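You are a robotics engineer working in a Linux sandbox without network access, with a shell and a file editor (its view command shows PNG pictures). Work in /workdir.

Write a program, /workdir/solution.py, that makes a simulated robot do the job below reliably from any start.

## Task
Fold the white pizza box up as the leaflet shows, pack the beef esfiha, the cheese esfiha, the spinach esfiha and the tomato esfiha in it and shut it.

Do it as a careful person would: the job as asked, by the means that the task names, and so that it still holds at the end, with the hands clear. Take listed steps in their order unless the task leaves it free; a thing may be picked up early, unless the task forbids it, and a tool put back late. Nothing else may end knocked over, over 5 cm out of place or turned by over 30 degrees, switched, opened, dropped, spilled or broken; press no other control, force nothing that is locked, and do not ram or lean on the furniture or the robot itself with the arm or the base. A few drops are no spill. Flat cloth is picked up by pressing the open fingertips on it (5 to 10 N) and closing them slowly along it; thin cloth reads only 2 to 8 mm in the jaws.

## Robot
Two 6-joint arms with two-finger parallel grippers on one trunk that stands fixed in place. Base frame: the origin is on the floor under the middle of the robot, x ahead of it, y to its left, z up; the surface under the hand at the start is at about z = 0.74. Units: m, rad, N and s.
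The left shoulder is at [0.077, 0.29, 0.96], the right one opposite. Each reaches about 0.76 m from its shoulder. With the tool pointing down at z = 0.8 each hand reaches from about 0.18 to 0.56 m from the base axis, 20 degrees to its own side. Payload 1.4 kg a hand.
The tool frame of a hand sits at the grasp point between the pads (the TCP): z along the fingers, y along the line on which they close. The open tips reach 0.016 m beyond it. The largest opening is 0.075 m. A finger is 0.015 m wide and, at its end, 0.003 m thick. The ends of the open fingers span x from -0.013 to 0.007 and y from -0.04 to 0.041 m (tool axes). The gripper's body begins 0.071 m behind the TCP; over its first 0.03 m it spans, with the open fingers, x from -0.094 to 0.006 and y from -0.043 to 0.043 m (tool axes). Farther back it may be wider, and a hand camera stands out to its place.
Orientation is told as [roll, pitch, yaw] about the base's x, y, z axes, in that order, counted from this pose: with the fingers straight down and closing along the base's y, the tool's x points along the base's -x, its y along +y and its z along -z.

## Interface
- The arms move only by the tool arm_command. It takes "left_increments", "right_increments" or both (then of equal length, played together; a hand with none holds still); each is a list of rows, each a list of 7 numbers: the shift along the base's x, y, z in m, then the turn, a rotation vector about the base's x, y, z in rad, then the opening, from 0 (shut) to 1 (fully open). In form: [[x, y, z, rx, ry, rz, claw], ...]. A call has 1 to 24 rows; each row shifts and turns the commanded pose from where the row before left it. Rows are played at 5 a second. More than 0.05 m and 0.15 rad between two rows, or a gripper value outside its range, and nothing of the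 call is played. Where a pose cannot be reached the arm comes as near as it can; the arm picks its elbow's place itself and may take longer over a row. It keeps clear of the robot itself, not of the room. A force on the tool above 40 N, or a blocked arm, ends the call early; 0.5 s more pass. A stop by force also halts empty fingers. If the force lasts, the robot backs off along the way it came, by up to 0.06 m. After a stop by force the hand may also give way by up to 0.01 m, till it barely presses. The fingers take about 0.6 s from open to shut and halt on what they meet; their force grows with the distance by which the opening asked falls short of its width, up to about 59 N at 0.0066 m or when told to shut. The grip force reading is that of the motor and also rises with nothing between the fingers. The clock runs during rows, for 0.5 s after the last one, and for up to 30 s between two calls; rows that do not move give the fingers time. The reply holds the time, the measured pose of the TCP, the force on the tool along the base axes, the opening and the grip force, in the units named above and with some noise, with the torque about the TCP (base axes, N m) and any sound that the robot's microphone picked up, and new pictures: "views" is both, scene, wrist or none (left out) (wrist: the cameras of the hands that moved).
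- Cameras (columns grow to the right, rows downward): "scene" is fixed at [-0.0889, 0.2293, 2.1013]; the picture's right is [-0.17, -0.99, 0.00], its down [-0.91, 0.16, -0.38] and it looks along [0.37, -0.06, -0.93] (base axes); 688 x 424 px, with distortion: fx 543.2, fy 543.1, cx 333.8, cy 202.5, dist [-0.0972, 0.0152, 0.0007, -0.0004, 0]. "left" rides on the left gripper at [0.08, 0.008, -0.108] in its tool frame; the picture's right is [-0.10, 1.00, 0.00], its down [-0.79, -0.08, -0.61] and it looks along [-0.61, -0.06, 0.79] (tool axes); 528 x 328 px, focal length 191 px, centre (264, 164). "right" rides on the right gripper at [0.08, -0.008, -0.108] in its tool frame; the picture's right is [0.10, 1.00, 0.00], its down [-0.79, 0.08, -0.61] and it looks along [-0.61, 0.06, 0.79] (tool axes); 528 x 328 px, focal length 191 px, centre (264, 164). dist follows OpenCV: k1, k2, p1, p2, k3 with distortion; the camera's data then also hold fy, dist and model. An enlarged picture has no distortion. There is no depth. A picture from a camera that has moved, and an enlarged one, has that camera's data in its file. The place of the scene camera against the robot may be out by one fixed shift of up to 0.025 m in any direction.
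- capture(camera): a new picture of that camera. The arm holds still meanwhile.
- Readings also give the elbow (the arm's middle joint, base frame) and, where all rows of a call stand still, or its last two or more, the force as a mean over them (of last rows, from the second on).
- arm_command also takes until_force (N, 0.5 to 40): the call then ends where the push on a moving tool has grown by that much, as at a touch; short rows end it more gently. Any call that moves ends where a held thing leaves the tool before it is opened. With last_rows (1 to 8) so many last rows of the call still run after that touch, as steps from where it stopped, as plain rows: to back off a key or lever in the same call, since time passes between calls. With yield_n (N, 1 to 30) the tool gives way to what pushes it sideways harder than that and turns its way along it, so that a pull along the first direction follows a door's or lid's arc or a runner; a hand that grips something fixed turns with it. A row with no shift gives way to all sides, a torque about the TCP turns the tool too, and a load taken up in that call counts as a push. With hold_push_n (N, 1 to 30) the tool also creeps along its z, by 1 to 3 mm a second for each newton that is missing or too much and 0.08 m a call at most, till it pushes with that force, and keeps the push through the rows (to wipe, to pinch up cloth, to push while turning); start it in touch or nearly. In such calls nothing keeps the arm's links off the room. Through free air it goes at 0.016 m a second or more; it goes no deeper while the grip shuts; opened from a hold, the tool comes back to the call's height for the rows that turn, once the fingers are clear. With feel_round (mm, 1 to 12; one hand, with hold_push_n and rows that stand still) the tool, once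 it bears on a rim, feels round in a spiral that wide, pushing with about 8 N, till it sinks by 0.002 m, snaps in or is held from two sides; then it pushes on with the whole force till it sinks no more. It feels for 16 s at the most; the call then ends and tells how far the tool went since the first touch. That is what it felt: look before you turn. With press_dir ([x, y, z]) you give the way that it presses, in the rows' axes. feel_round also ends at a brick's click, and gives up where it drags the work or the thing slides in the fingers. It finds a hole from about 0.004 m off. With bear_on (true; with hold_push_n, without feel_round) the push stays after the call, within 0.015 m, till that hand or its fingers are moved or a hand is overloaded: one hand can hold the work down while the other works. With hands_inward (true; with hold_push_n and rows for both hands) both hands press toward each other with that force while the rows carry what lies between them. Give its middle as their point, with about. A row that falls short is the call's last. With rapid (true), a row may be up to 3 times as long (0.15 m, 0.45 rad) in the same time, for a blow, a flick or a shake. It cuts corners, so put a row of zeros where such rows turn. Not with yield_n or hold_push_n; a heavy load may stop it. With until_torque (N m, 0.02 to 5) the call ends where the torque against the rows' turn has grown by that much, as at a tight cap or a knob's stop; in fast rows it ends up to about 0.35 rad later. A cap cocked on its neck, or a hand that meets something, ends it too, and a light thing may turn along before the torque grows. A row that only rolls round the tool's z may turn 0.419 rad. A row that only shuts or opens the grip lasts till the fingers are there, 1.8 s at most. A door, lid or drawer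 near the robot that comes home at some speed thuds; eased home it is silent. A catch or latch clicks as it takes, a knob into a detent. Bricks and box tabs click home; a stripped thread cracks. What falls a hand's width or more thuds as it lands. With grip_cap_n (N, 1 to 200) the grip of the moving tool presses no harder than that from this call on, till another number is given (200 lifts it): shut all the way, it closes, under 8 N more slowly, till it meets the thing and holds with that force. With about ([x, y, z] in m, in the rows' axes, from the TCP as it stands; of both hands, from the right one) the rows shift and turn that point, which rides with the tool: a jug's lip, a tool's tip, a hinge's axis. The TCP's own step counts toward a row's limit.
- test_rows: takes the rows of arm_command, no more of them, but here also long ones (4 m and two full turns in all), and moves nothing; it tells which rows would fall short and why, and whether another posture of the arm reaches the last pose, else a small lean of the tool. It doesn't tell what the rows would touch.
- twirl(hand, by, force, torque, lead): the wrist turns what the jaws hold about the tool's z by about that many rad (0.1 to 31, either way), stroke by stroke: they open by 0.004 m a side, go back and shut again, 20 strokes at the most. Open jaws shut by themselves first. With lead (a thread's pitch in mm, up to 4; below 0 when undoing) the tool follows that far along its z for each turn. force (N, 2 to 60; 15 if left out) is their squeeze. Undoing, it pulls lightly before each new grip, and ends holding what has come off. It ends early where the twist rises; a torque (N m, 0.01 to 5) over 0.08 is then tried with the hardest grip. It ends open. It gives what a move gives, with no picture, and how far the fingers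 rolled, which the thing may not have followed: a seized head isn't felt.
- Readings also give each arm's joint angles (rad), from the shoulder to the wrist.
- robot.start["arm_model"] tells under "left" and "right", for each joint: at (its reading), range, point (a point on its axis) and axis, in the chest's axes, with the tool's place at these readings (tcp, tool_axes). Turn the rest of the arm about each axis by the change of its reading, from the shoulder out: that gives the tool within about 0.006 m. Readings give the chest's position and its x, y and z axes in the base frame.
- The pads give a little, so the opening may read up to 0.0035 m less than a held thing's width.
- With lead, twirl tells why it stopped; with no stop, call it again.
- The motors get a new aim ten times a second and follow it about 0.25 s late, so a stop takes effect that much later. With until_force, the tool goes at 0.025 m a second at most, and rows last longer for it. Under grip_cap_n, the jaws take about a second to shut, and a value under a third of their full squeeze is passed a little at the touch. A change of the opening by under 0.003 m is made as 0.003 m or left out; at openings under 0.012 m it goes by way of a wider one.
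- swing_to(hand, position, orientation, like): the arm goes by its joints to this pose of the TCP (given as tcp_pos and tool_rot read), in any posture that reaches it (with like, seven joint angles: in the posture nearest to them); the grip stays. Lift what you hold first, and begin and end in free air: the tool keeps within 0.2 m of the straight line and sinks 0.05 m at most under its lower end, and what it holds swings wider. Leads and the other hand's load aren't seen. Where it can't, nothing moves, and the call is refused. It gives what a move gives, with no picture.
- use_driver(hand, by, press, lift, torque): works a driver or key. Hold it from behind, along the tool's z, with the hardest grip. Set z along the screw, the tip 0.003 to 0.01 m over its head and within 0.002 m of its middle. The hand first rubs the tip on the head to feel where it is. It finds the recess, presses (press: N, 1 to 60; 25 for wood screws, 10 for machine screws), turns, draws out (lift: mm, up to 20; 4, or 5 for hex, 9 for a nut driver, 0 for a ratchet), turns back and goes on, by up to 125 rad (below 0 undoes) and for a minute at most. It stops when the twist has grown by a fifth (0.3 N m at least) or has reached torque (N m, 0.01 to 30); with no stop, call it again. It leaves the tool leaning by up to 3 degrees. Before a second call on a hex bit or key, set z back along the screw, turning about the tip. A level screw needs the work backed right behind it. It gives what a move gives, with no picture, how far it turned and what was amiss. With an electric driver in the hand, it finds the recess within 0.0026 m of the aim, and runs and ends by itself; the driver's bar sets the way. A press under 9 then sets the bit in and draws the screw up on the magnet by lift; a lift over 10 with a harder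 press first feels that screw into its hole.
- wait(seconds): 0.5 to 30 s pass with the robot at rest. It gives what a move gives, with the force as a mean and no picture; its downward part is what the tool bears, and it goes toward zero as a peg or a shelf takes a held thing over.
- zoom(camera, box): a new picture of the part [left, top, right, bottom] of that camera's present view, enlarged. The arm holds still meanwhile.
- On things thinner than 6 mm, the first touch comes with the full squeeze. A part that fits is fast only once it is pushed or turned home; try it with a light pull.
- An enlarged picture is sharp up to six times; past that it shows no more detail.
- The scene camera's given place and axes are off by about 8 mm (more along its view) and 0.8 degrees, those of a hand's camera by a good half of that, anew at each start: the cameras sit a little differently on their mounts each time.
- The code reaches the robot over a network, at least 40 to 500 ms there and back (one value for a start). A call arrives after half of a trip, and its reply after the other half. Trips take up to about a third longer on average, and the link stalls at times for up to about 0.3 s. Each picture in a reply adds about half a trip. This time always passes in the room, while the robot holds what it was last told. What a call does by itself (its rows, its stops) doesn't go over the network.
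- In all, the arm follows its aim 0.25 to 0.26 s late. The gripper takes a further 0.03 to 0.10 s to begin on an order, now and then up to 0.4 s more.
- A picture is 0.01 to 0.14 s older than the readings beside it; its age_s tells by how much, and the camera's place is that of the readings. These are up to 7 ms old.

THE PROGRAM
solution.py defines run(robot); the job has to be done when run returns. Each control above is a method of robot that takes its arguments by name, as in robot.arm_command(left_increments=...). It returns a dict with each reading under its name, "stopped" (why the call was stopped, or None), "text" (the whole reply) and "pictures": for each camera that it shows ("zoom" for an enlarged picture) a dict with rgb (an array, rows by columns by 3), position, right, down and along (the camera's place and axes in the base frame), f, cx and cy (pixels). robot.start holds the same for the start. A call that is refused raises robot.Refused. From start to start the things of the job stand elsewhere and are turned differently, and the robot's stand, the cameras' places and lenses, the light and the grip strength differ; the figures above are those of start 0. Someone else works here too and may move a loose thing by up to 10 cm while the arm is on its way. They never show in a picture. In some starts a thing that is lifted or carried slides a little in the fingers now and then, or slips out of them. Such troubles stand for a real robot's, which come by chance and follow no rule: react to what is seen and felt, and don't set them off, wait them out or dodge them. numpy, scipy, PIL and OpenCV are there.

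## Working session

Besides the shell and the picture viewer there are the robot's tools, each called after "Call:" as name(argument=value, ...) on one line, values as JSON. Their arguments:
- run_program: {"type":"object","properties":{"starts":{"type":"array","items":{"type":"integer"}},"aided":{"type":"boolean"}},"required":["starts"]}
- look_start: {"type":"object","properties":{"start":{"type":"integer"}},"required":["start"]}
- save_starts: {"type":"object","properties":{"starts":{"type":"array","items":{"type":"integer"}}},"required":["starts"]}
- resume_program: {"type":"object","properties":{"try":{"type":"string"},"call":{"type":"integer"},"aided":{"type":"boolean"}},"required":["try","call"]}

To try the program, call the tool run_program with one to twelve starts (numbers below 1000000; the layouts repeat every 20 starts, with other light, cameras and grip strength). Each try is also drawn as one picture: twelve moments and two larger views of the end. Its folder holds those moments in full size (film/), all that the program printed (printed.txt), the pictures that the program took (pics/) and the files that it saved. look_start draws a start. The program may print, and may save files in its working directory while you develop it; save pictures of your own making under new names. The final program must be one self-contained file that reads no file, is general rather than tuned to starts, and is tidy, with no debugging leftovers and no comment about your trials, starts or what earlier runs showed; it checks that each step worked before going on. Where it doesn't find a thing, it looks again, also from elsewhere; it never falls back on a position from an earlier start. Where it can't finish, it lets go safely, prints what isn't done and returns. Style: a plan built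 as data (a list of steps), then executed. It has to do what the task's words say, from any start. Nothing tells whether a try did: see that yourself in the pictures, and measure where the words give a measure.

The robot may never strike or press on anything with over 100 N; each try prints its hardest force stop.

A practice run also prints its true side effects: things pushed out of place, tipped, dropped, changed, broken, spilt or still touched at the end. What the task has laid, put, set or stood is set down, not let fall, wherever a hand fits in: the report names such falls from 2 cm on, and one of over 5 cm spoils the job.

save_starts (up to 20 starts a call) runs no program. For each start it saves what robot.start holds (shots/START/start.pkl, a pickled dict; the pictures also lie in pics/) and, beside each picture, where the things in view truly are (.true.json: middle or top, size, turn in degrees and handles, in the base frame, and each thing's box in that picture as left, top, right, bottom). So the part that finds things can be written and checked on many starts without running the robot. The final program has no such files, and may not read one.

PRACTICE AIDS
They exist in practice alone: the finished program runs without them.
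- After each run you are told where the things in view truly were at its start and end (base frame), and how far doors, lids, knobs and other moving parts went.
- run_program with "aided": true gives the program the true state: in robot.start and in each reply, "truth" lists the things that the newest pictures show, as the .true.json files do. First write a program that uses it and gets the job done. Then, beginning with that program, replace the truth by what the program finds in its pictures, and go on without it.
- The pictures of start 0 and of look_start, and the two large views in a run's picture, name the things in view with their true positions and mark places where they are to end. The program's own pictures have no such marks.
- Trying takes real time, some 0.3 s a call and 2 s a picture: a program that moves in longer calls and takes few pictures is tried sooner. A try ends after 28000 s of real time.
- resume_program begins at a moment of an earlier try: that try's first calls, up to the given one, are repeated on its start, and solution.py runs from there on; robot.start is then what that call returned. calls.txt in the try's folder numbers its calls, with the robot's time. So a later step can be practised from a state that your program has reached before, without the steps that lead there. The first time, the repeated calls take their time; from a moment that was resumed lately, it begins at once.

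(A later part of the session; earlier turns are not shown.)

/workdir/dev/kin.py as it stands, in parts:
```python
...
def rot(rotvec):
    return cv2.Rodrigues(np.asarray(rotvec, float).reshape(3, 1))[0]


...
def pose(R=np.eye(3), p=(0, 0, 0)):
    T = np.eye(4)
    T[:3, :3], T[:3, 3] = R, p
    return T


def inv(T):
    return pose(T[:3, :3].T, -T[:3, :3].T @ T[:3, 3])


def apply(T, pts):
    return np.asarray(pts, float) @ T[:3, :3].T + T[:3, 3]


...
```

View /tmp/a.png

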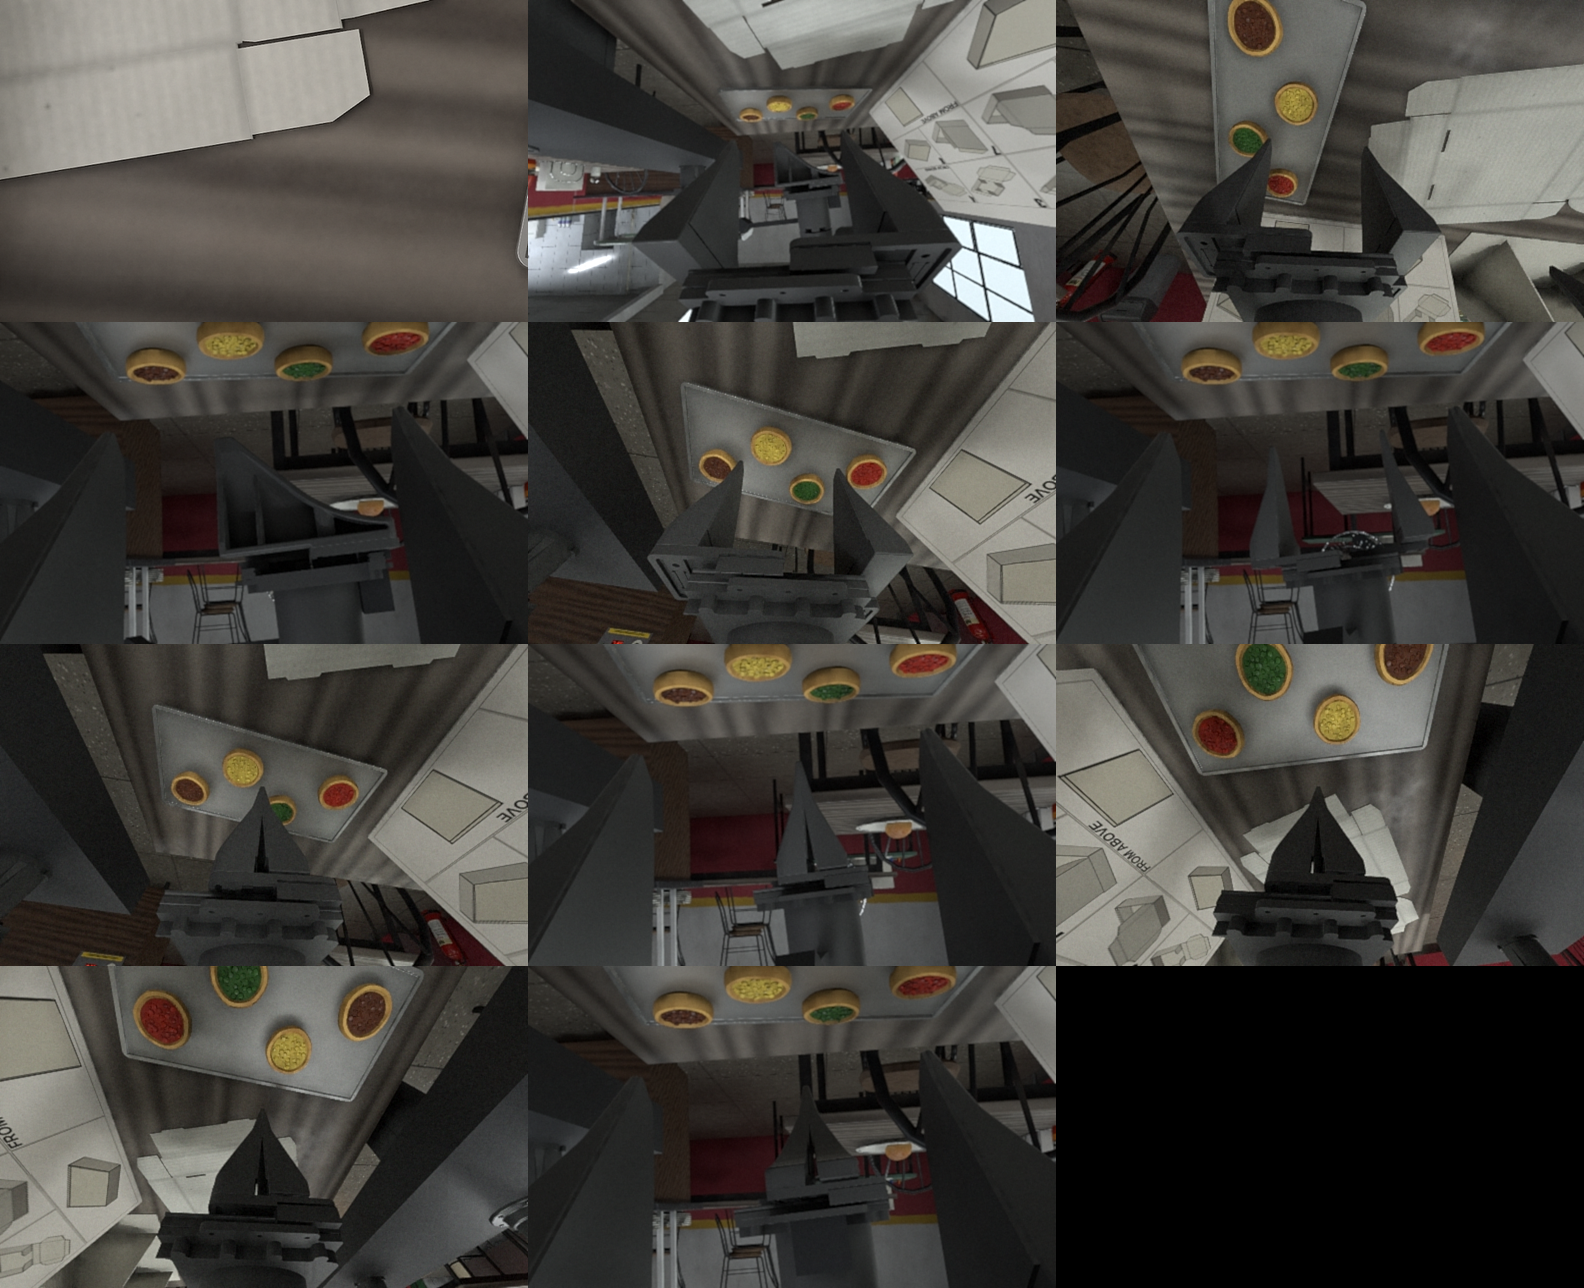

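```bash
cd /workdir/dev; cat > t2.py <<'E'
from kin import *
import pickle
L=pickle.load(open('../runs/004_start17/log.pkl','rb'))
B=pose(rot([0,0,np.radians(14)]),[0.381,0.153,0.743])
s=2500
v=np.arange(-.23,.41,1/s); u=np.arange(-.165,.165,1/s)
V,U=np.meshgrid(v,u)
P=apply(B,np.stack([U,V,0*U],-1).reshape(-1,3))
out=np.zeros(U.shape+(3,),np.uint8)
for n,name,kw,r,aim,pics in L:
    if name=='zoom' and kw['camera']=='scene':
        c=pics['zoom']; d=P-c['position']
        x=(d@c['right'])/(d@c['along'])*c['f']+c['cx']; y=(d@c['down'])/(d@c['along'])*c['f']+c['cy']
        x=x.reshape(U.shape).astype('f4'); y=y.reshape(U.shape).astype('f4')
        im=cv2.remap(c['rgb'],x-.5,y-.5,cv2.INTER_LINEAR); m=(x>2)&(y>2)&(x<c['rgb'].shape[1]-2)&(y<c['rgb'].shape[0]-2)
        out[m]=im[m]
print({k:v for k,v in c.items() if k!='rgb'})
cv2.imwrite('/tmp/ortho.png',out[...,::-1])
cv2.imwrite('/tmp/a.png',out[...,::-1])
E
python3 t2.py
```

```text
{'position': array([ 0.153 , -0.0054,  1.7429]), 'right': array([ 0.0811, -0.9967,  0.    ]), 'down': array([-0.9864, -0.0803, -0.1437]), 'along': array([ 0.1432,  0.0117, -0.9896]), 'f': 2815.3, 'cx': 381.2, 'cy': 103.4, 'age_s': 0.087}
```

View /tmp/a.png

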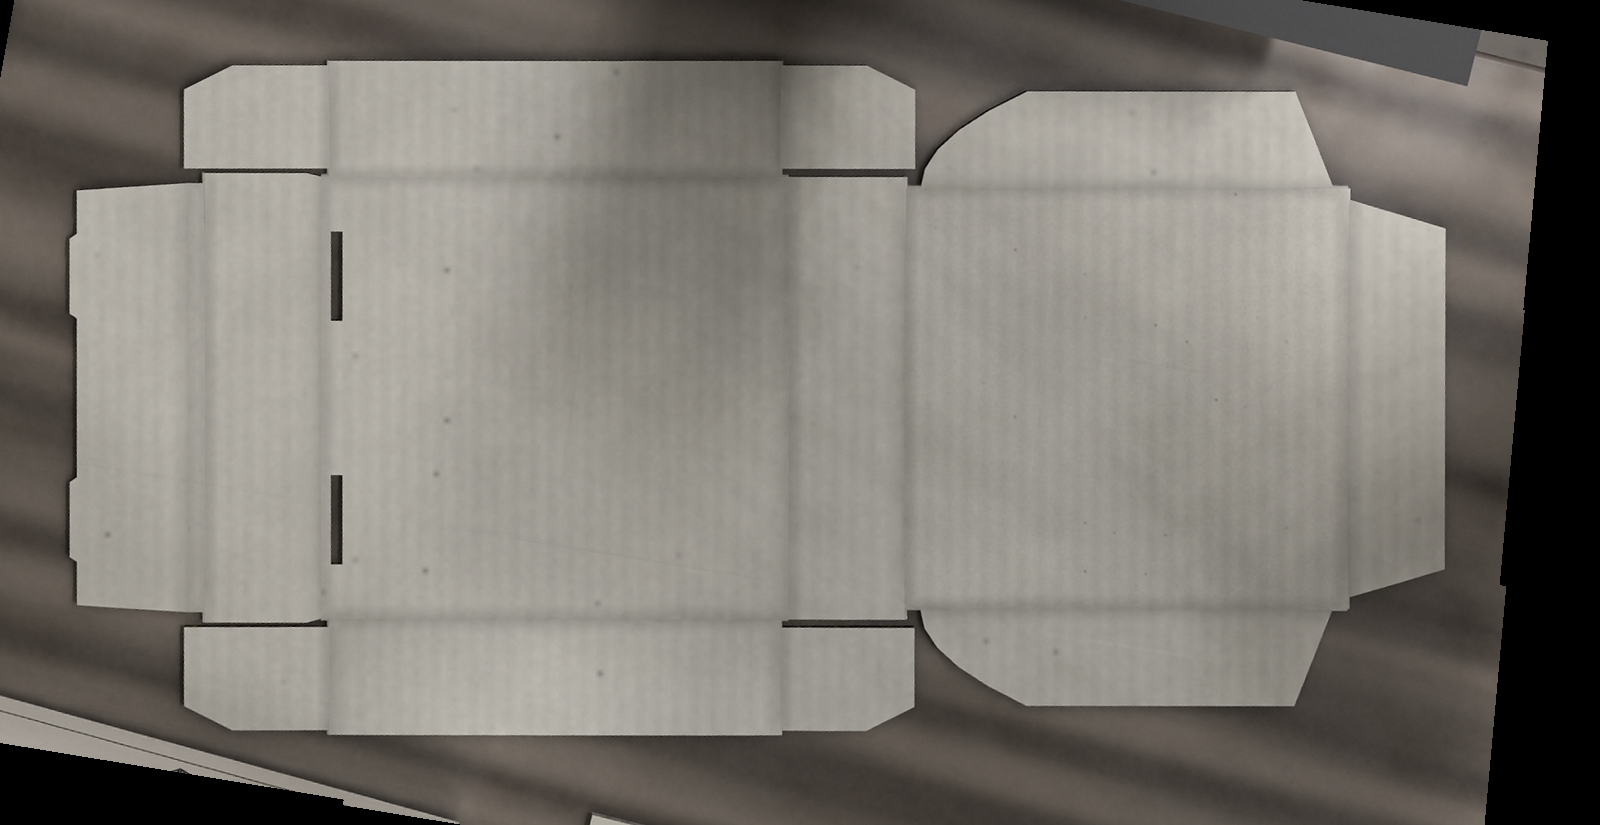

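```bash
cd /workdir/dev; cat > t3.py <<'E'
from kin import *
import json,collections
D=collections.defaultdict(list)
for i in range(20):
    T={}
    for c in ['scene','left','right']:
        for t in json.load(open(f'../shots/{i}/pics/000_{c}.true.json'))['things']: T[t['name']]=t
    b=T['white pizza box']
    a=np.array(T['white pizza box back wall']['centre'])-T['white pizza box inner wall']['centre'] if 'white pizza box back wall' in T and 'white pizza box inner wall' in T else None
    if a is None: continue
    yaw=np.arctan2(a[1],a[0])-np.pi/2
    Bi=inv(pose(rot([0,0,yaw]),b['centre']))
    for k,t in T.items():
        for f in ['pivot','centre','handles']:
            if f in t and 'box' in k: D[k[16:],f].append(apply(Bi,np.array(t[f]).reshape(3)))
for k in sorted(D): print(k,np.round(np.mean(D[k],0)[:2]*1000,1),len(D[k]))
im=cv2.imread('/tmp/ortho.png',0)
m=(cv2.GaussianBlur(im,(3,3),0)>98).astype('u1')
m[:50]=0; m[:85,1100:]=0
g=cv2.imread('/tmp/ortho.png').astype(int)
m=((g[...,1]-g[...,2]>-4)&(im>75)).astype('u1'); m[:85,1100:]=0
m=cv2.morphologyEx(m,cv2.MORPH_OPEN,np.ones((3,3)))
cs,_=cv2.findContours(m,cv2.RETR_LIST,cv2.CHAIN_APPROX_NONE)
c=max(cs,key=cv2.contourArea)
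p=cv2.approxPolyDP(c,1.5,True)[:,0]
print([tuple(map(int,q)) for q in p if q[1]>398])
E
python3 t3.py
```

```text
('', 'centre') [-0.  0.] 20
('back wall', 'centre') [ -0. 121.] 20
('back wall', 'pivot') [ 0.2 96.6] 20
('front wall', 'centre') [   0.  -120.6] 20
('front wall', 'pivot') [  0.  -96.6] 20
('inner wall', 'centre') [  -0. -175.] 20
('inner wall', 'handles') [-1.000e-01 -1.907e+02] 20
('inner wall', 'pivot') [  -0.  -151.4] 20
('left back ear', 'centre') [-115.3  120.3] 19
('left back ear', 'handles') [-105.6  140.8] 19
('left back ear', 'pivot') [-116.    93.3] 19
('left front ear', 'centre') [-115.5 -122.3] 19
('left front ear', 'handles') [-105.7 -145. ] 19
('left front ear', 'pivot') [-116.3  -93.1] 19
('left lid wing', 'centre') [-105.9  239.4] 6
('left lid wing', 'handles') [-119.1  250.2] 6
('left lid wing', 'pivot') [-87.  236.2] 6
('left side', 'centre') [-1.157e+02  1.000e-01] 20
('left side', 'pivot') [-91.4   0.1] 20
('lid', 'centre') [  0.  236.2] 3
('lid', 'pivot') [  0.2 144.7] 3
('right back ear', 'centre') [115.3 119.8] 2
('right back ear', 'handles') [111.8 140.4] 2
('right back ear', 'pivot') [116.6  93. ] 2
('right front ear', 'centre') [ 115.4 -122.5] 14
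('right front ear', 'handles') [ 111.1 -145.2] 14
('right front ear', 'pivot') [116.2 -93.1] 14
('right side', 'centre') [115.8   0. ] 18
('right side', 'pivot') [91.5  0. ] 18
('wall top', 'centre') [-1.00e-01 -1.48e+02] 20
('wall top', 'pivot') [  -0.  -144.5] 20
[(483, 729), (485, 733), (488, 731), (494, 734), (495, 729), (491, 728), (490, 730), (488, 727), (491, 723), (498, 726), (504, 719), (502, 713), (506, 711), (507, 714), (513, 713), (514, 716), (518, 714), (523, 715), (525, 712), (526, 715), (529, 715), (527, 703), (530, 699), (536, 704), (540, 700), (546, 704), (537, 706), (535, 710), (531, 711), (532, 715), (539, 715), (534, 718), (531, 728), (534, 725), (537, 727), (537, 730), (533, 731), (536, 734), (546, 734), (548, 731), (553, 732), (554, 730), (562, 733), (565, 727), (567, 731), (578, 734), (583, 733), (582, 728), (584, 727), (585, 732), (588, 732), (589, 729), (597, 728), (595, 733), (599, 731), (603, 734), (618, 733), (622, 735), (634, 734), (637, 731), (643, 734), (647, 734), (648, 731), (652, 735), (658, 735), (660, 733), (664, 734), (663, 730), (666, 731), (666, 735), (669, 733), (681, 735), (685, 732), (691, 735), (692, 731), (696, 735), (735, 734), (736, 731), (739, 734), (739, 730), (742, 731), (742, 735), (747, 735), (749, 731), (755, 735), (772, 735), (779, 733), (781, 730), (794, 729), (795, 727), (796, 729), (814, 728), (815, 730), (829, 729), (831, 727), (839, 729), (840, 726), (841, 729), (847, 730), (850, 728), (868, 729), (870, 726), (874, 726), (874, 719), (886, 719), (888, 715), (895, 716), (897, 713), (902, 713), (903, 709), (907, 709), (906, 704), (913, 705), (913, 697), (905, 694), (914, 689), (913, 677), (908, 675), (914, 666), (912, 655), (912, 641), (914, 640), (912, 634), (914, 633), (914, 628), (910, 630), (909, 628), (905, 629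), (904, 634), (902, 629), (900, 629), (898, 634), (897, 628), (891, 628), (893, 636), (891, 641), (890, 635), (886, 633), (888, 630), (883, 630), (882, 628), (874, 628), (873, 631), (872, 628), (862, 628), (858, 630), (857, 634), (855, 632), (856, 629), (853, 629), (852, 632), (851, 629), (840, 629), (839, 632), (834, 634), (828, 628), (815, 628), (814, 631), (813, 629), (806, 630), (802, 628), (802, 631), (805, 632), (795, 636), (793, 633), (799, 630), (799, 628), (784, 627), (786, 631), (783, 634), (780, 632), (782, 627), (777, 626), (777, 622), (774, 621), (775, 618), (778, 620), (776, 612), (778, 611), (781, 615), (780, 621), (795, 618), (802, 619), (803, 617), (812, 618), (811, 611), (803, 606), (809, 607), (810, 600), (808, 598), (812, 596), (816, 597), (814, 603), (820, 610), (816, 611), (817, 617), (829, 618), (831, 615), (833, 619), (836, 617), (845, 619), (845, 613), (850, 616), (848, 619), (872, 619), (873, 614), (879, 618), (882, 616), (883, 618), (888, 616), (889, 619), (906, 618), (905, 610), (918, 609), (918, 602), (925, 599), (923, 601), (924, 606), (922, 607), (925, 612), (923, 617), (929, 625), (924, 625), (924, 627), (930, 632), (929, 635), (934, 634), (935, 637), (932, 640), (936, 646), (939, 646), (940, 650), (951, 658), (953, 656), (950, 655), (954, 652), (960, 653), (960, 655), (957, 655), (957, 664), (989, 686), (993, 685), (999, 690), (1004, 690), (1004, 685), (1012, 685), (1012, 693), (1010, 694), (1007, 691), (1007, 695), (1016, 700), (1022, 699), (1023, 702), (1026, 699), (1028, 703), (1031, 703), (1031, 693), (1034, 690), (1035, 696), (1040, 697), (1034, 704), (1052, 704), (1049, 699), (1043, 701), (1043, 696), (1039, 695), (1042, 690), (1046, 697), (1049, 697), (1048, 686), (1043, 685), (1050, 684), (1051, 682), (1053, 684), (1052, 691), (1055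, 688), (1058, 689), (1056, 694), (1062, 696), (1060, 697), (1060, 703), (1063, 703), (1067, 693), (1072, 698), (1081, 699), (1083, 697), (1084, 702), (1086, 702), (1086, 697), (1084, 696), (1086, 692), (1083, 692), (1080, 697), (1075, 690), (1072, 693), (1065, 688), (1067, 684), (1070, 687), (1068, 681), (1063, 682), (1063, 676), (1060, 675), (1061, 669), (1056, 669), (1052, 666), (1056, 664), (1057, 667), (1060, 667), (1062, 664), (1053, 663), (1054, 658), (1046, 659), (1045, 656), (1048, 655), (1048, 652), (1044, 653), (1041, 651), (1042, 648), (1046, 648), (1046, 644), (1043, 644), (1040, 640), (1046, 639), (1050, 641), (1053, 638), (1054, 642), (1052, 645), (1057, 647), (1055, 653), (1060, 654), (1063, 659), (1067, 658), (1068, 661), (1073, 661), (1070, 676), (1073, 676), (1074, 672), (1077, 674), (1078, 682), (1075, 683), (1077, 687), (1079, 687), (1077, 683), (1082, 682), (1085, 677), (1090, 685), (1090, 689), (1093, 689), (1097, 681), (1101, 682), (1103, 687), (1100, 690), (1096, 689), (1096, 699), (1099, 703), (1105, 704), (1104, 699), (1099, 695), (1101, 692), (1109, 690), (1106, 693), (1107, 698), (1112, 698), (1113, 696), (1121, 704), (1124, 704), (1122, 701), (1126, 700), (1126, 697), (1134, 691), (1139, 695), (1139, 699), (1141, 699), (1142, 695), (1144, 696), (1144, 704), (1147, 704), (1147, 697), (1151, 699), (1150, 703), (1152, 705), (1163, 704), (1165, 700), (1171, 698), (1166, 690), (1168, 687), (1173, 687), (1173, 683), (1170, 681), (1172, 678), (1176, 687), (1174, 690), (1171, 689), (1171, 691), (1180, 692), (1174, 694), (1174, 696), (1179, 698), (1175, 699), (1175, 704), (1180, 704), (1181, 701), (1182, 704), (1188, 703), (1186, 694), (1180, 691), (1186, 690), (1188, 684), (1191, 691), (1188, 697), (1193, 701), (1198, 701), (1198, 694), (1204, 695),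 (1204, 691), (1200, 686), (1203, 683), (1208, 684), (1213, 680), (1212, 688), (1207, 687), (1207, 691), (1211, 693), (1210, 697), (1201, 698), (1201, 704), (1210, 705), (1209, 702), (1212, 701), (1213, 704), (1221, 705), (1218, 689), (1228, 684), (1234, 690), (1234, 693), (1238, 694), (1232, 700), (1226, 697), (1226, 701), (1229, 702), (1228, 705), (1240, 702), (1238, 698), (1242, 693), (1243, 698), (1247, 698), (1245, 690), (1254, 681), (1255, 683), (1261, 683), (1254, 688), (1254, 693), (1262, 692), (1261, 697), (1264, 697), (1266, 691), (1261, 686), (1266, 685), (1271, 691), (1276, 692), (1275, 696), (1272, 695), (1272, 699), (1275, 699), (1278, 705), (1285, 703), (1286, 693), (1281, 694), (1280, 690), (1271, 688), (1266, 682), (1261, 680), (1255, 681), (1252, 679), (1249, 682), (1245, 682), (1246, 686), (1239, 690), (1235, 688), (1238, 680), (1247, 680), (1247, 676), (1237, 678), (1235, 676), (1236, 672), (1233, 671), (1238, 669), (1239, 666), (1243, 669), (1238, 671), (1238, 673), (1245, 672), (1245, 667), (1243, 666), (1246, 662), (1246, 657), (1234, 658), (1233, 654), (1228, 654), (1231, 650), (1226, 649), (1225, 652), (1220, 647), (1217, 647), (1215, 652), (1218, 653), (1215, 654), (1213, 660), (1208, 658), (1207, 661), (1206, 658), (1202, 658), (1201, 662), (1195, 660), (1192, 663), (1187, 663), (1187, 665), (1194, 665), (1195, 668), (1198, 668), (1199, 665), (1203, 666), (1204, 663), (1212, 664), (1214, 667), (1204, 675), (1203, 672), (1195, 671), (1195, 674), (1187, 679), (1181, 675), (1183, 673), (1186, 674), (1186, 667), (1181, 662), (1179, 662), (1177, 668), (1173, 666), (1176, 661), (1173, 664), (1171, 663), (1171, 652), (1173, 648), (1175, 649), (1180, 660), (1182, 658), (1179, 656), (1182, 654), (1185, 655), (1184, 659), (1188, 656), (1195, 658), (1191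, 654), (1200, 654), (1204, 645), (1201, 645), (1200, 648), (1197, 644), (1209, 632), (1215, 633), (1221, 639), (1228, 638), (1230, 640), (1229, 645), (1236, 652), (1239, 648), (1232, 643), (1233, 630), (1236, 630), (1236, 634), (1239, 631), (1242, 633), (1243, 630), (1253, 632), (1253, 630), (1247, 627), (1246, 622), (1238, 625), (1236, 622), (1233, 622), (1233, 628), (1230, 629), (1232, 635), (1223, 635), (1219, 631), (1225, 627), (1226, 622), (1231, 617), (1235, 618), (1236, 615), (1239, 619), (1244, 618), (1242, 612), (1249, 609), (1252, 612), (1250, 619), (1256, 620), (1253, 627), (1255, 627), (1256, 623), (1261, 622), (1262, 627), (1267, 631), (1267, 622), (1262, 622), (1264, 618), (1268, 619), (1265, 614), (1270, 612), (1281, 614), (1281, 609), (1287, 611), (1293, 594), (1291, 594), (1287, 602), (1282, 600), (1279, 603), (1276, 600), (1276, 605), (1270, 606), (1274, 598), (1271, 598), (1269, 601), (1265, 597), (1273, 589), (1266, 587), (1266, 594), (1258, 595), (1257, 592), (1254, 593), (1253, 591), (1257, 590), (1257, 588), (1248, 587), (1254, 583), (1254, 580), (1245, 577), (1250, 573), (1251, 578), (1253, 578), (1253, 574), (1250, 573), (1253, 570), (1246, 568), (1245, 572), (1242, 565), (1249, 566), (1249, 563), (1242, 561), (1238, 568), (1233, 562), (1229, 561), (1230, 554), (1223, 552), (1222, 548), (1213, 551), (1212, 548), (1215, 541), (1210, 536), (1214, 536), (1215, 530), (1208, 531), (1209, 525), (1206, 525), (1202, 530), (1208, 538), (1204, 543), (1206, 548), (1199, 552), (1204, 558), (1200, 559), (1199, 556), (1194, 555), (1193, 553), (1196, 550), (1193, 553), (1185, 551), (1189, 549), (1187, 543), (1197, 543), (1198, 540), (1202, 541), (1200, 536), (1198, 536), (1195, 541), (1183, 541), (1183, 544), (1186, 545), (1185, 550), (1183, 549), (1184, 546),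 (1176, 545), (1176, 547), (1181, 549), (1181, 553), (1186, 558), (1185, 560), (1179, 559), (1177, 562), (1179, 553), (1176, 553), (1174, 558), (1170, 553), (1173, 552), (1171, 549), (1172, 545), (1170, 544), (1174, 543), (1174, 541), (1167, 542), (1165, 538), (1174, 536), (1181, 529), (1185, 535), (1183, 539), (1188, 538), (1188, 535), (1191, 534), (1190, 529), (1187, 528), (1185, 532), (1183, 523), (1181, 523), (1180, 528), (1179, 524), (1174, 522), (1175, 518), (1172, 520), (1169, 517), (1171, 520), (1171, 532), (1175, 533), (1160, 534), (1158, 529), (1162, 525), (1157, 525), (1153, 513), (1154, 511), (1156, 514), (1160, 513), (1165, 517), (1163, 523), (1168, 523), (1165, 512), (1170, 510), (1172, 515), (1174, 515), (1173, 510), (1177, 508), (1177, 502), (1170, 506), (1170, 498), (1167, 497), (1169, 493), (1174, 492), (1174, 488), (1170, 486), (1174, 483), (1175, 478), (1172, 477), (1172, 471), (1167, 471), (1171, 468), (1171, 465), (1164, 465), (1161, 462), (1161, 470), (1159, 470), (1157, 462), (1162, 458), (1161, 451), (1158, 451), (1154, 456), (1156, 461), (1152, 464), (1149, 463), (1146, 475), (1145, 472), (1141, 474), (1135, 471), (1137, 465), (1141, 466), (1139, 469), (1146, 467), (1144, 462), (1141, 465), (1140, 463), (1135, 464), (1135, 460), (1130, 461), (1131, 471), (1127, 474), (1127, 463), (1120, 465), (1117, 461), (1120, 458), (1123, 461), (1131, 459), (1131, 457), (1123, 457), (1123, 453), (1127, 449), (1138, 457), (1142, 455), (1145, 459), (1151, 458), (1152, 451), (1140, 446), (1147, 443), (1146, 436), (1148, 431), (1144, 431), (1143, 428), (1148, 428), (1149, 423), (1152, 421), (1152, 415), (1150, 414), (1162, 411), (1162, 409), (1155, 407), (1154, 410), (1153, 407), (1145, 408), (1144, 405), (1149, 405), (1153, 401), (1154, 404), (1163, 404), (1165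, 402), (1167, 405), (1165, 411), (1168, 411), (1168, 407), (1177, 407), (1178, 412), (1174, 413), (1174, 417), (1180, 418), (1177, 415), (1182, 412), (1182, 409), (1178, 407), (1181, 404), (1181, 400), (1186, 400), (1176, 399), (1177, 405), (1172, 405), (1165, 401), (1159, 401), (1133, 400), (1135, 400), (1137, 408), (1142, 409), (1134, 412), (1135, 419), (1140, 417), (1141, 420), (1145, 421), (1141, 422), (1140, 425), (1137, 422), (1140, 425), (1139, 428), (1128, 426), (1132, 421), (1123, 418), (1125, 413), (1129, 411), (1128, 404), (1120, 405), (1120, 410), (1124, 412), (1122, 416), (1118, 416), (1117, 413), (1113, 414), (1119, 421), (1124, 422), (1122, 425), (1123, 432), (1138, 432), (1135, 433), (1135, 436), (1141, 442), (1139, 445), (1134, 447), (1131, 445), (1130, 448), (1127, 447), (1125, 449), (1125, 444), (1123, 444), (1121, 454), (1118, 455), (1119, 449), (1115, 448), (1118, 447), (1116, 439), (1113, 442), (1108, 442), (1107, 438), (1104, 437), (1102, 440), (1103, 444), (1106, 444), (1107, 441), (1111, 448), (1109, 453), (1115, 456), (1112, 457), (1111, 462), (1108, 464), (1106, 462), (1107, 459), (1110, 459), (1108, 455), (1098, 457), (1097, 451), (1094, 451), (1094, 455), (1090, 457), (1087, 453), (1084, 454), (1084, 457), (1088, 460), (1085, 464), (1079, 467), (1078, 464), (1074, 463), (1076, 468), (1069, 472), (1069, 475), (1074, 475), (1077, 478), (1074, 479), (1076, 483), (1073, 484), (1073, 493), (1065, 498), (1065, 503), (1070, 506), (1068, 503), (1069, 499), (1080, 500), (1081, 498), (1084, 500), (1080, 489), (1081, 480), (1085, 481), (1085, 479), (1081, 475), (1085, 474), (1086, 465), (1089, 464), (1095, 467), (1093, 473), (1098, 474), (1091, 476), (1087, 480), (1089, 485), (1086, 486), (1086, 490), (1092, 493), (1088, 495), (1089, 504), (1072, 501),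 (1074, 506), (1084, 505), (1084, 507), (1078, 508), (1077, 511), (1074, 511), (1073, 508), (1070, 508), (1069, 511), (1060, 511), (1060, 509), (1063, 509), (1063, 506), (1060, 504), (1063, 501), (1058, 498), (1053, 499), (1048, 491), (1044, 490), (1044, 493), (1048, 496), (1048, 501), (1056, 501), (1058, 503), (1052, 507), (1050, 513), (1046, 513), (1046, 517), (1056, 515), (1058, 512), (1060, 513), (1061, 520), (1059, 524), (1056, 518), (1052, 518), (1053, 526), (1051, 530), (1058, 534), (1055, 539), (1050, 538), (1052, 535), (1049, 537), (1047, 535), (1044, 536), (1043, 532), (1039, 530), (1047, 529), (1048, 520), (1041, 521), (1042, 527), (1036, 527), (1041, 517), (1037, 516), (1039, 519), (1036, 520), (1034, 517), (1035, 512), (1032, 512), (1031, 517), (1026, 516), (1022, 519), (1022, 511), (1024, 510), (1027, 513), (1026, 503), (1022, 502), (1024, 498), (1028, 497), (1030, 499), (1028, 505), (1034, 502), (1030, 495), (1031, 492), (1028, 495), (1024, 491), (1022, 483), (1016, 489), (1014, 499), (1022, 503), (1023, 509), (1011, 511), (1008, 521), (1004, 520), (994, 526), (994, 528), (998, 528), (1002, 532), (1008, 529), (1005, 526), (1006, 522), (1010, 523), (1011, 520), (1017, 523), (1013, 525), (1012, 535), (1000, 534), (1001, 542), (1003, 543), (1000, 547), (997, 546), (996,< truncated 2054 characters >(967, 462), (976, 460), (971, 465), (971, 469), (978, 470), (976, 467), (981, 459), (970, 455), (971, 451), (975, 450), (974, 446), (972, 446), (971, 451), (967, 450), (967, 447), (970, 446), (970, 440), (967, 440), (966, 443), (962, 442), (963, 445), (968, 446), (965, 447), (967, 456), (961, 449), (953, 448), (948, 450), (951, 447), (949, 444), (951, 440), (949, 437), (951, 436), (950, 425), (955, 420), (957, 424), (961, 425), (961, 423), (955, 417), (949, 423), (947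, 422), (949, 416), (946, 410), (942, 411), (943, 404), (948, 402), (952, 406), (952, 411), (964, 412), (966, 405), (961, 403), (962, 406), (960, 407), (958, 401), (955, 401), (952, 406), (939, 402), (936, 409), (939, 412), (942, 411), (946, 416), (942, 426), (943, 432), (940, 435), (944, 440), (944, 445), (942, 446), (945, 450), (944, 453), (939, 453), (938, 450), (931, 450), (929, 447), (930, 443), (926, 443), (926, 449), (924, 450), (923, 442), (920, 442), (919, 449), (916, 452), (917, 455), (907, 455), (913, 452), (913, 446), (910, 445), (911, 440), (909, 437), (912, 436), (914, 439), (917, 439), (922, 435), (920, 433), (919, 436), (913, 436), (908, 432), (914, 428), (918, 432), (917, 425), (922, 423), (924, 417), (928, 418), (929, 420), (925, 421), (927, 424), (922, 427), (922, 430), (925, 432), (924, 436), (927, 437), (927, 440), (933, 441), (933, 434), (929, 435), (927, 431), (929, 430), (928, 425), (938, 420), (938, 417), (931, 418), (930, 415), (924, 415), (919, 418), (913, 415), (911, 409), (915, 405), (910, 405), (907, 399), (903, 401), (897, 409), (894, 409), (893, 405), (889, 404), (893, 401), (925, 400), (921, 400), (920, 405), (926, 404), (887, 401), (891, 409), (885, 408), (880, 410), (879, 405), (876, 404), (873, 407), (870, 406), (870, 413), (877, 414), (878, 421), (881, 421), (882, 416), (880, 415), (884, 411), (888, 412), (892, 417), (888, 418), (886, 426), (891, 424), (895, 430), (894, 434), (897, 431), (895, 427), (898, 426), (895, 421), (899, 419), (906, 422), (903, 423), (903, 427), (899, 430), (898, 438), (893, 437), (885, 444), (884, 438), (880, 438), (879, 432), (875, 433), (874, 436), (871, 435), (871, 432), (867, 433), (868, 438), (880, 439), (874, 445), (871, 444), (873, 440), (870, 440), (868, 451), (872, 451), (875, 454), (880, 447), (880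, 454), (885, 458), (881, 465), (877, 464), (879, 468), (876, 469), (876, 474), (872, 473), (869, 468), (871, 460), (868, 460), (863, 467), (857, 468), (855, 471), (855, 465), (852, 467), (847, 459), (840, 465), (837, 464), (834, 452), (831, 452), (829, 456), (822, 452), (825, 444), (829, 443), (830, 440), (833, 441), (831, 442), (833, 447), (830, 450), (836, 448), (833, 436), (834, 431), (831, 434), (830, 431), (823, 432), (818, 428), (820, 425), (806, 424), (807, 421), (812, 423), (812, 419), (816, 417), (822, 421), (822, 417), (825, 415), (826, 422), (828, 423), (824, 427), (831, 425), (829, 419), (835, 418), (835, 411), (830, 409), (835, 407), (837, 403), (831, 401), (833, 403), (827, 401), (822, 402), (817, 401), (817, 403), (823, 406), (825, 401), (827, 405), (820, 411), (813, 406), (810, 409), (807, 408), (812, 402), (804, 402), (807, 405), (804, 411), (800, 404), (794, 402), (797, 401), (656, 399), (659, 399), (659, 407), (654, 405), (645, 407), (645, 402), (639, 405), (639, 408), (651, 408), (652, 412), (658, 414), (657, 416), (654, 415), (653, 421), (656, 420), (658, 424), (661, 424), (660, 418), (666, 417), (666, 414), (663, 413), (662, 415), (659, 412), (660, 408), (667, 407), (794, 399), (792, 403), (800, 410), (799, 416), (802, 422), (793, 417), (794, 414), (797, 415), (796, 410), (789, 408), (790, 413), (788, 414), (787, 408), (785, 408), (783, 415), (780, 409), (776, 408), (776, 405), (771, 407), (771, 410), (774, 409), (777, 415), (775, 422), (770, 421), (769, 424), (764, 421), (759, 426), (759, 429), (766, 435), (765, 430), (762, 429), (764, 425), (769, 430), (773, 430), (787, 421), (789, 433), (787, 437), (783, 438), (782, 444), (779, 441), (782, 433), (786, 432), (785, 426), (780, 429), (782, 432), (778, 433), (774, 438), (772, 437), (773, 434), (766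, 438), (763, 437), (764, 441), (770, 442), (770, 447), (772, 447), (774, 441), (780, 447), (774, 454), (774, 465), (779, 462), (777, 455), (783, 451), (784, 445), (787, 442), (789, 445), (795, 443), (794, 440), (791, 441), (790, 439), (796, 438), (797, 435), (802, 437), (801, 433), (796, 431), (801, 426), (802, 429), (806, 429), (804, 436), (809, 436), (811, 441), (810, 443), (801, 442), (801, 444), (806, 445), (802, 446), (802, 449), (805, 448), (810, 456), (807, 459), (810, 456), (814, 456), (813, 460), (818, 460), (819, 458), (825, 462), (827, 459), (830, 461), (833, 458), (834, 461), (829, 467), (836, 468), (838, 466), (841, 470), (837, 471), (831, 478), (827, 473), (827, 467), (823, 466), (822, 470), (825, 472), (825, 475), (821, 477), (817, 472), (819, 468), (812, 470), (812, 464), (807, 461), (801, 461), (801, 464), (809, 465), (809, 468), (800, 470), (802, 468), (800, 466), (799, 469), (796, 469), (791, 459), (797, 455), (797, 460), (803, 459), (805, 456), (800, 456), (800, 449), (797, 449), (796, 454), (794, 453), (795, 449), (789, 449), (787, 453), (789, 461), (785, 465), (781, 464), (784, 461), (778, 464), (778, 470), (781, 467), (784, 472), (787, 472), (787, 469), (791, 468), (790, 472), (792, 475), (789, 476), (788, 480), (797, 480), (796, 475), (799, 472), (802, 474), (802, 482), (806, 481), (809, 476), (814, 478), (813, 481), (810, 480), (806, 483), (808, 486), (806, 490), (807, 498), (801, 497), (804, 492), (804, 488), (799, 489), (797, 494), (800, 502), (793, 499), (795, 495), (788, 499), (788, 495), (794, 492), (797, 486), (796, 484), (792, 485), (791, 482), (785, 483), (785, 477), (777, 472), (771, 472), (772, 477), (778, 476), (782, 482), (778, 484), (778, 487), (782, 491), (785, 491), (787, 487), (790, 491), (788, 494), (781, 495), (781, 501), (787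, 503), (789, 513), (785, 512), (783, 516), (781, 515), (779, 504), (776, 506), (772, 502), (766, 503), (765, 497), (755, 495), (755, 499), (758, 500), (757, 503), (760, 505), (764, 504), (767, 507), (765, 511), (760, 511), (754, 505), (752, 509), (753, 515), (758, 520), (764, 515), (771, 517), (773, 520), (770, 525), (763, 522), (755, 522), (753, 527), (750, 528), (751, 536), (759, 532), (765, 532), (771, 525), (773, 526), (774, 533), (770, 537), (765, 534), (759, 536), (762, 541), (771, 539), (781, 546), (778, 547), (779, 553), (788, 554), (787, 557), (779, 557), (780, 565), (785, 563), (786, 567), (789, 565), (792, 568), (796, 563), (800, 567), (792, 570), (794, 575), (791, 578), (790, 575), (786, 575), (787, 578), (781, 580), (783, 578), (781, 572), (785, 571), (785, 569), (773, 563), (774, 559), (765, 547), (758, 547), (758, 549), (764, 550), (762, 554), (759, 554), (759, 558), (754, 559), (753, 555), (751, 555), (751, 558), (759, 563), (758, 566), (773, 563), (776, 567), (770, 566), (773, 569), (770, 574), (767, 567), (762, 569), (763, 573), (761, 576), (769, 576), (771, 578), (769, 582), (772, 585), (769, 588), (769, 597), (772, 598), (765, 601), (766, 596), (761, 597), (761, 591), (759, 590), (760, 586), (764, 587), (764, 583), (758, 580), (755, 575), (756, 571), (750, 574), (747, 579), (741, 574), (747, 573), (748, 568), (751, 570), (752, 561), (747, 560), (747, 564), (741, 564), (741, 560), (745, 562), (744, 556), (741, 556), (741, 559), (737, 562), (736, 557), (729, 551), (723, 550), (722, 554), (720, 551), (716, 551), (715, 547), (709, 548), (709, 552), (712, 553), (710, 557), (702, 564), (700, 563), (702, 556), (698, 556), (699, 560), (697, 563), (701, 564), (702, 569), (697, 570), (697, 572), (709, 574), (709, 571), (703, 570), (710, 569), (711, 576), (716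, 576), (717, 574), (724, 584), (721, 587), (722, 594), (718, 595), (719, 609), (716, 606), (710, 613), (707, 608), (708, 605), (711, 606), (716, 597), (716, 594), (709, 591), (711, 590), (709, 586), (713, 586), (714, 582), (707, 585), (705, 579), (702, 579), (700, 584), (695, 582), (696, 579), (688, 579), (683, 583), (687, 589), (701, 587), (698, 592), (710, 592), (709, 594), (703, 594), (703, 602), (699, 599), (698, 603), (696, 600), (688, 604), (683, 600), (681, 603), (680, 600), (675, 600), (672, 595), (670, 595), (668, 604), (667, 602), (662, 602), (659, 597), (664, 589), (662, 587), (656, 595), (651, 596), (648, 594), (641, 601), (636, 593), (633, 593), (632, 598), (627, 602), (627, 606), (624, 603), (617, 605), (616, 601), (614, 601), (614, 606), (609, 612), (608, 606), (603, 606), (603, 610), (606, 611), (599, 615), (595, 609), (596, 605), (590, 609), (587, 600), (592, 598), (598, 601), (597, 597), (599, 596), (603, 601), (611, 601), (611, 597), (606, 595), (611, 591), (607, 586), (609, 584), (608, 579), (606, 579), (607, 582), (604, 583), (606, 588), (603, 591), (598, 592), (597, 589), (594, 590), (596, 597), (593, 597), (590, 593), (592, 588), (583, 594), (584, 598), (587, 599), (584, 600), (585, 604), (581, 606), (583, 609), (581, 617), (577, 618), (576, 621), (573, 619), (577, 611), (574, 610), (574, 605), (571, 603), (570, 594), (566, 594), (568, 599), (564, 599), (556, 604), (550, 604), (553, 599), (542, 595), (543, 598), (547, 599), (547, 604), (550, 605), (544, 606), (549, 613), (551, 613), (549, 608), (556, 606), (559, 609), (561, 605), (566, 608), (564, 612), (570, 614), (567, 616), (563, 615), (562, 621), (561, 614), (553, 613), (551, 618), (545, 616), (543, 611), (540, 610), (541, 607), (538, 606), (543, 603), (543, 600), (538, 603), (535, 599), (541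, 593), (544, 593), (543, 590), (540, 590), (539, 593), (530, 598), (530, 600), (534, 599), (535, 601), (531, 602), (532, 605), (528, 609), (524, 608), (521, 605), (522, 599), (514, 595), (518, 594), (518, 591), (513, 593), (511, 591), (516, 589), (519, 580), (513, 579), (515, 573), (506, 575), (505, 581), (508, 582), (507, 585), (512, 587), (507, 587), (506, 593), (508, 595), (505, 597), (504, 603), (509, 605), (505, 609), (510, 608), (511, 610), (502, 614), (499, 612), (500, 608), (495, 607), (498, 610), (498, 615), (495, 618), (499, 620), (497, 626), (500, 631), (503, 628), (507, 631), (512, 629), (513, 633), (519, 634), (518, 630), (521, 627), (522, 629), (529, 630), (529, 627), (525, 626), (535, 614), (528, 613), (538, 606), (537, 612), (540, 614), (537, 617), (542, 623), (538, 624), (536, 619), (534, 619), (533, 626), (537, 629), (543, 628), (548, 630), (547, 626), (563, 628), (565, 624), (567, 630), (573, 630), (574, 627), (577, 628), (577, 623), (579, 622), (580, 626), (586, 624), (589, 627), (591, 633), (595, 634), (592, 637), (594, 639), (598, 637), (601, 625), (604, 625), (606, 629), (612, 628), (608, 631), (608, 634), (612, 634), (617, 628), (620, 631), (620, 626), (615, 628), (611, 623), (614, 621), (617, 624), (616, 621), (619, 614), (622, 615), (622, 618), (630, 616), (627, 610), (631, 608), (633, 610), (632, 619), (626, 619), (624, 622), (620, 620), (619, 624), (626, 628), (624, 623), (627, 622), (631, 629), (635, 629), (638, 633), (642, 634), (638, 638), (632, 634), (631, 638), (633, 641), (642, 641), (645, 633), (641, 632), (642, 630), (651, 629), (652, 633), (649, 636), (652, 633), (655, 636), (664, 636), (657, 626), (652, 628), (654, 621), (649, 618), (650, 616), (653, 617), (652, 613), (656, 608), (654, 604), (660, 603), (659, 612), (661, 612), (663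, 606), (671, 608), (673, 605), (673, 612), (678, 610), (683, 612), (681, 613), (683, 617), (680, 620), (676, 615), (673, 615), (672, 618), (670, 615), (657, 617), (656, 622), (659, 621), (662, 628), (668, 631), (666, 637), (670, 638), (676, 635), (676, 631), (671, 628), (675, 620), (681, 626), (684, 625), (685, 621), (691, 619), (700, 623), (696, 629), (690, 631), (688, 637), (690, 637), (691, 633), (698, 635), (706, 633), (698, 646), (696, 642), (693, 645), (692, 643), (686, 644), (686, 646), (693, 649), (690, 651), (691, 656), (688, 655), (688, 652), (682, 646), (677, 647), (680, 655), (676, 656), (676, 661), (671, 661), (670, 664), (668, 663), (674, 655), (667, 653), (668, 647), (672, 648), (667, 640), (665, 640), (664, 648), (663, 642), (661, 642), (659, 649), (655, 650), (655, 659), (659, 659), (658, 654), (661, 653), (661, 648), (664, 648), (662, 656), (664, 660), (661, 662), (653, 662), (650, 659), (652, 656), (646, 654), (649, 650), (653, 650), (655, 645), (652, 648), (651, 642), (644, 642), (642, 646), (646, 645), (649, 647), (645, 649), (643, 655), (635, 655), (638, 658), (632, 660), (632, 662), (636, 661), (639, 667), (645, 666), (651, 676), (654, 676), (655, 673), (657, 681), (651, 679), (645, 682), (643, 677), (639, 677), (637, 681), (637, 675), (644, 673), (644, 670), (630, 674), (629, 681), (633, 679), (637, 684), (634, 685), (636, 689), (627, 690), (627, 696), (619, 696), (621, 700), (614, 703), (610, 696), (617, 696), (615, 688), (619, 687), (619, 693), (623, 694), (623, 689), (630, 687), (629, 684), (624, 684), (626, 682), (626, 669), (635, 670), (635, 665), (632, 667), (627, 662), (627, 659), (624, 658), (623, 647), (618, 645), (625, 644), (630, 653), (626, 657), (632, 657), (633, 652), (637, 651), (640, 653), (639, 648), (635, 650), (629, 649), (632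, 648), (632, 646), (627, 645), (629, 639), (621, 642), (616, 640), (609, 654), (612, 654), (616, 647), (619, 648), (621, 654), (617, 654), (617, 657), (621, 656), (625, 661), (620, 660), (621, 665), (619, 668), (614, 666), (616, 669), (612, 674), (616, 687), (606, 687), (607, 693), (603, 693), (604, 696), (596, 702), (595, 710), (597, 712), (586, 712), (587, 708), (585, 706), (590, 704), (591, 699), (583, 700), (577, 691), (585, 691), (583, 695), (586, 697), (588, 692), (585, 691), (585, 688), (577, 687), (573, 693), (565, 687), (569, 686), (569, 682), (572, 681), (571, 677), (569, 677), (569, 681), (564, 677), (566, 681), (563, 685), (560, 673), (554, 672), (553, 674), (551, 671), (552, 667), (550, 667), (548, 672), (547, 669), (541, 668), (544, 671), (545, 682), (551, 685), (552, 690), (558, 684), (562, 685), (563, 687), (559, 690), (558, 696), (562, 696), (564, 693), (567, 696), (568, 692), (571, 698), (575, 699), (574, 703), (580, 702), (583, 704), (577, 706), (579, 710), (575, 714), (569, 711), (570, 708), (573, 709), (570, 702), (568, 702), (568, 707), (566, 708), (564, 702), (559, 706), (557, 698), (554, 698), (556, 705), (559, 706), (557, 710), (556, 707), (550, 704), (552, 700), (547, 697), (543, 697), (544, 700), (542, 701), (539, 695), (537, 695), (536, 700), (533, 697), (534, 694), (528, 695), (527, 691), (524, 690), (531, 687), (531, 683), (527, 681), (527, 678), (523, 681), (523, 675), (520, 674), (523, 673), (523, 670), (519, 670), (517, 673), (514, 671), (513, 674), (512, 672), (504, 674), (506, 680), (508, 680), (509, 674), (513, 676), (516, 680), (516, 685), (524, 691), (520, 693), (519, 697), (514, 695), (515, 699), (519, 700), (520, 705), (516, 710), (507, 712), (506, 708), (509, 702), (513, 705), (513, 708), (517, 704), (513, 703), (513, 699), (507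, 700), (506, 703), (503, 700), (503, 704), (506, 706), (498, 706), (491, 709), (490, 716), (493, 717), (493, 721), (487, 721)]
```

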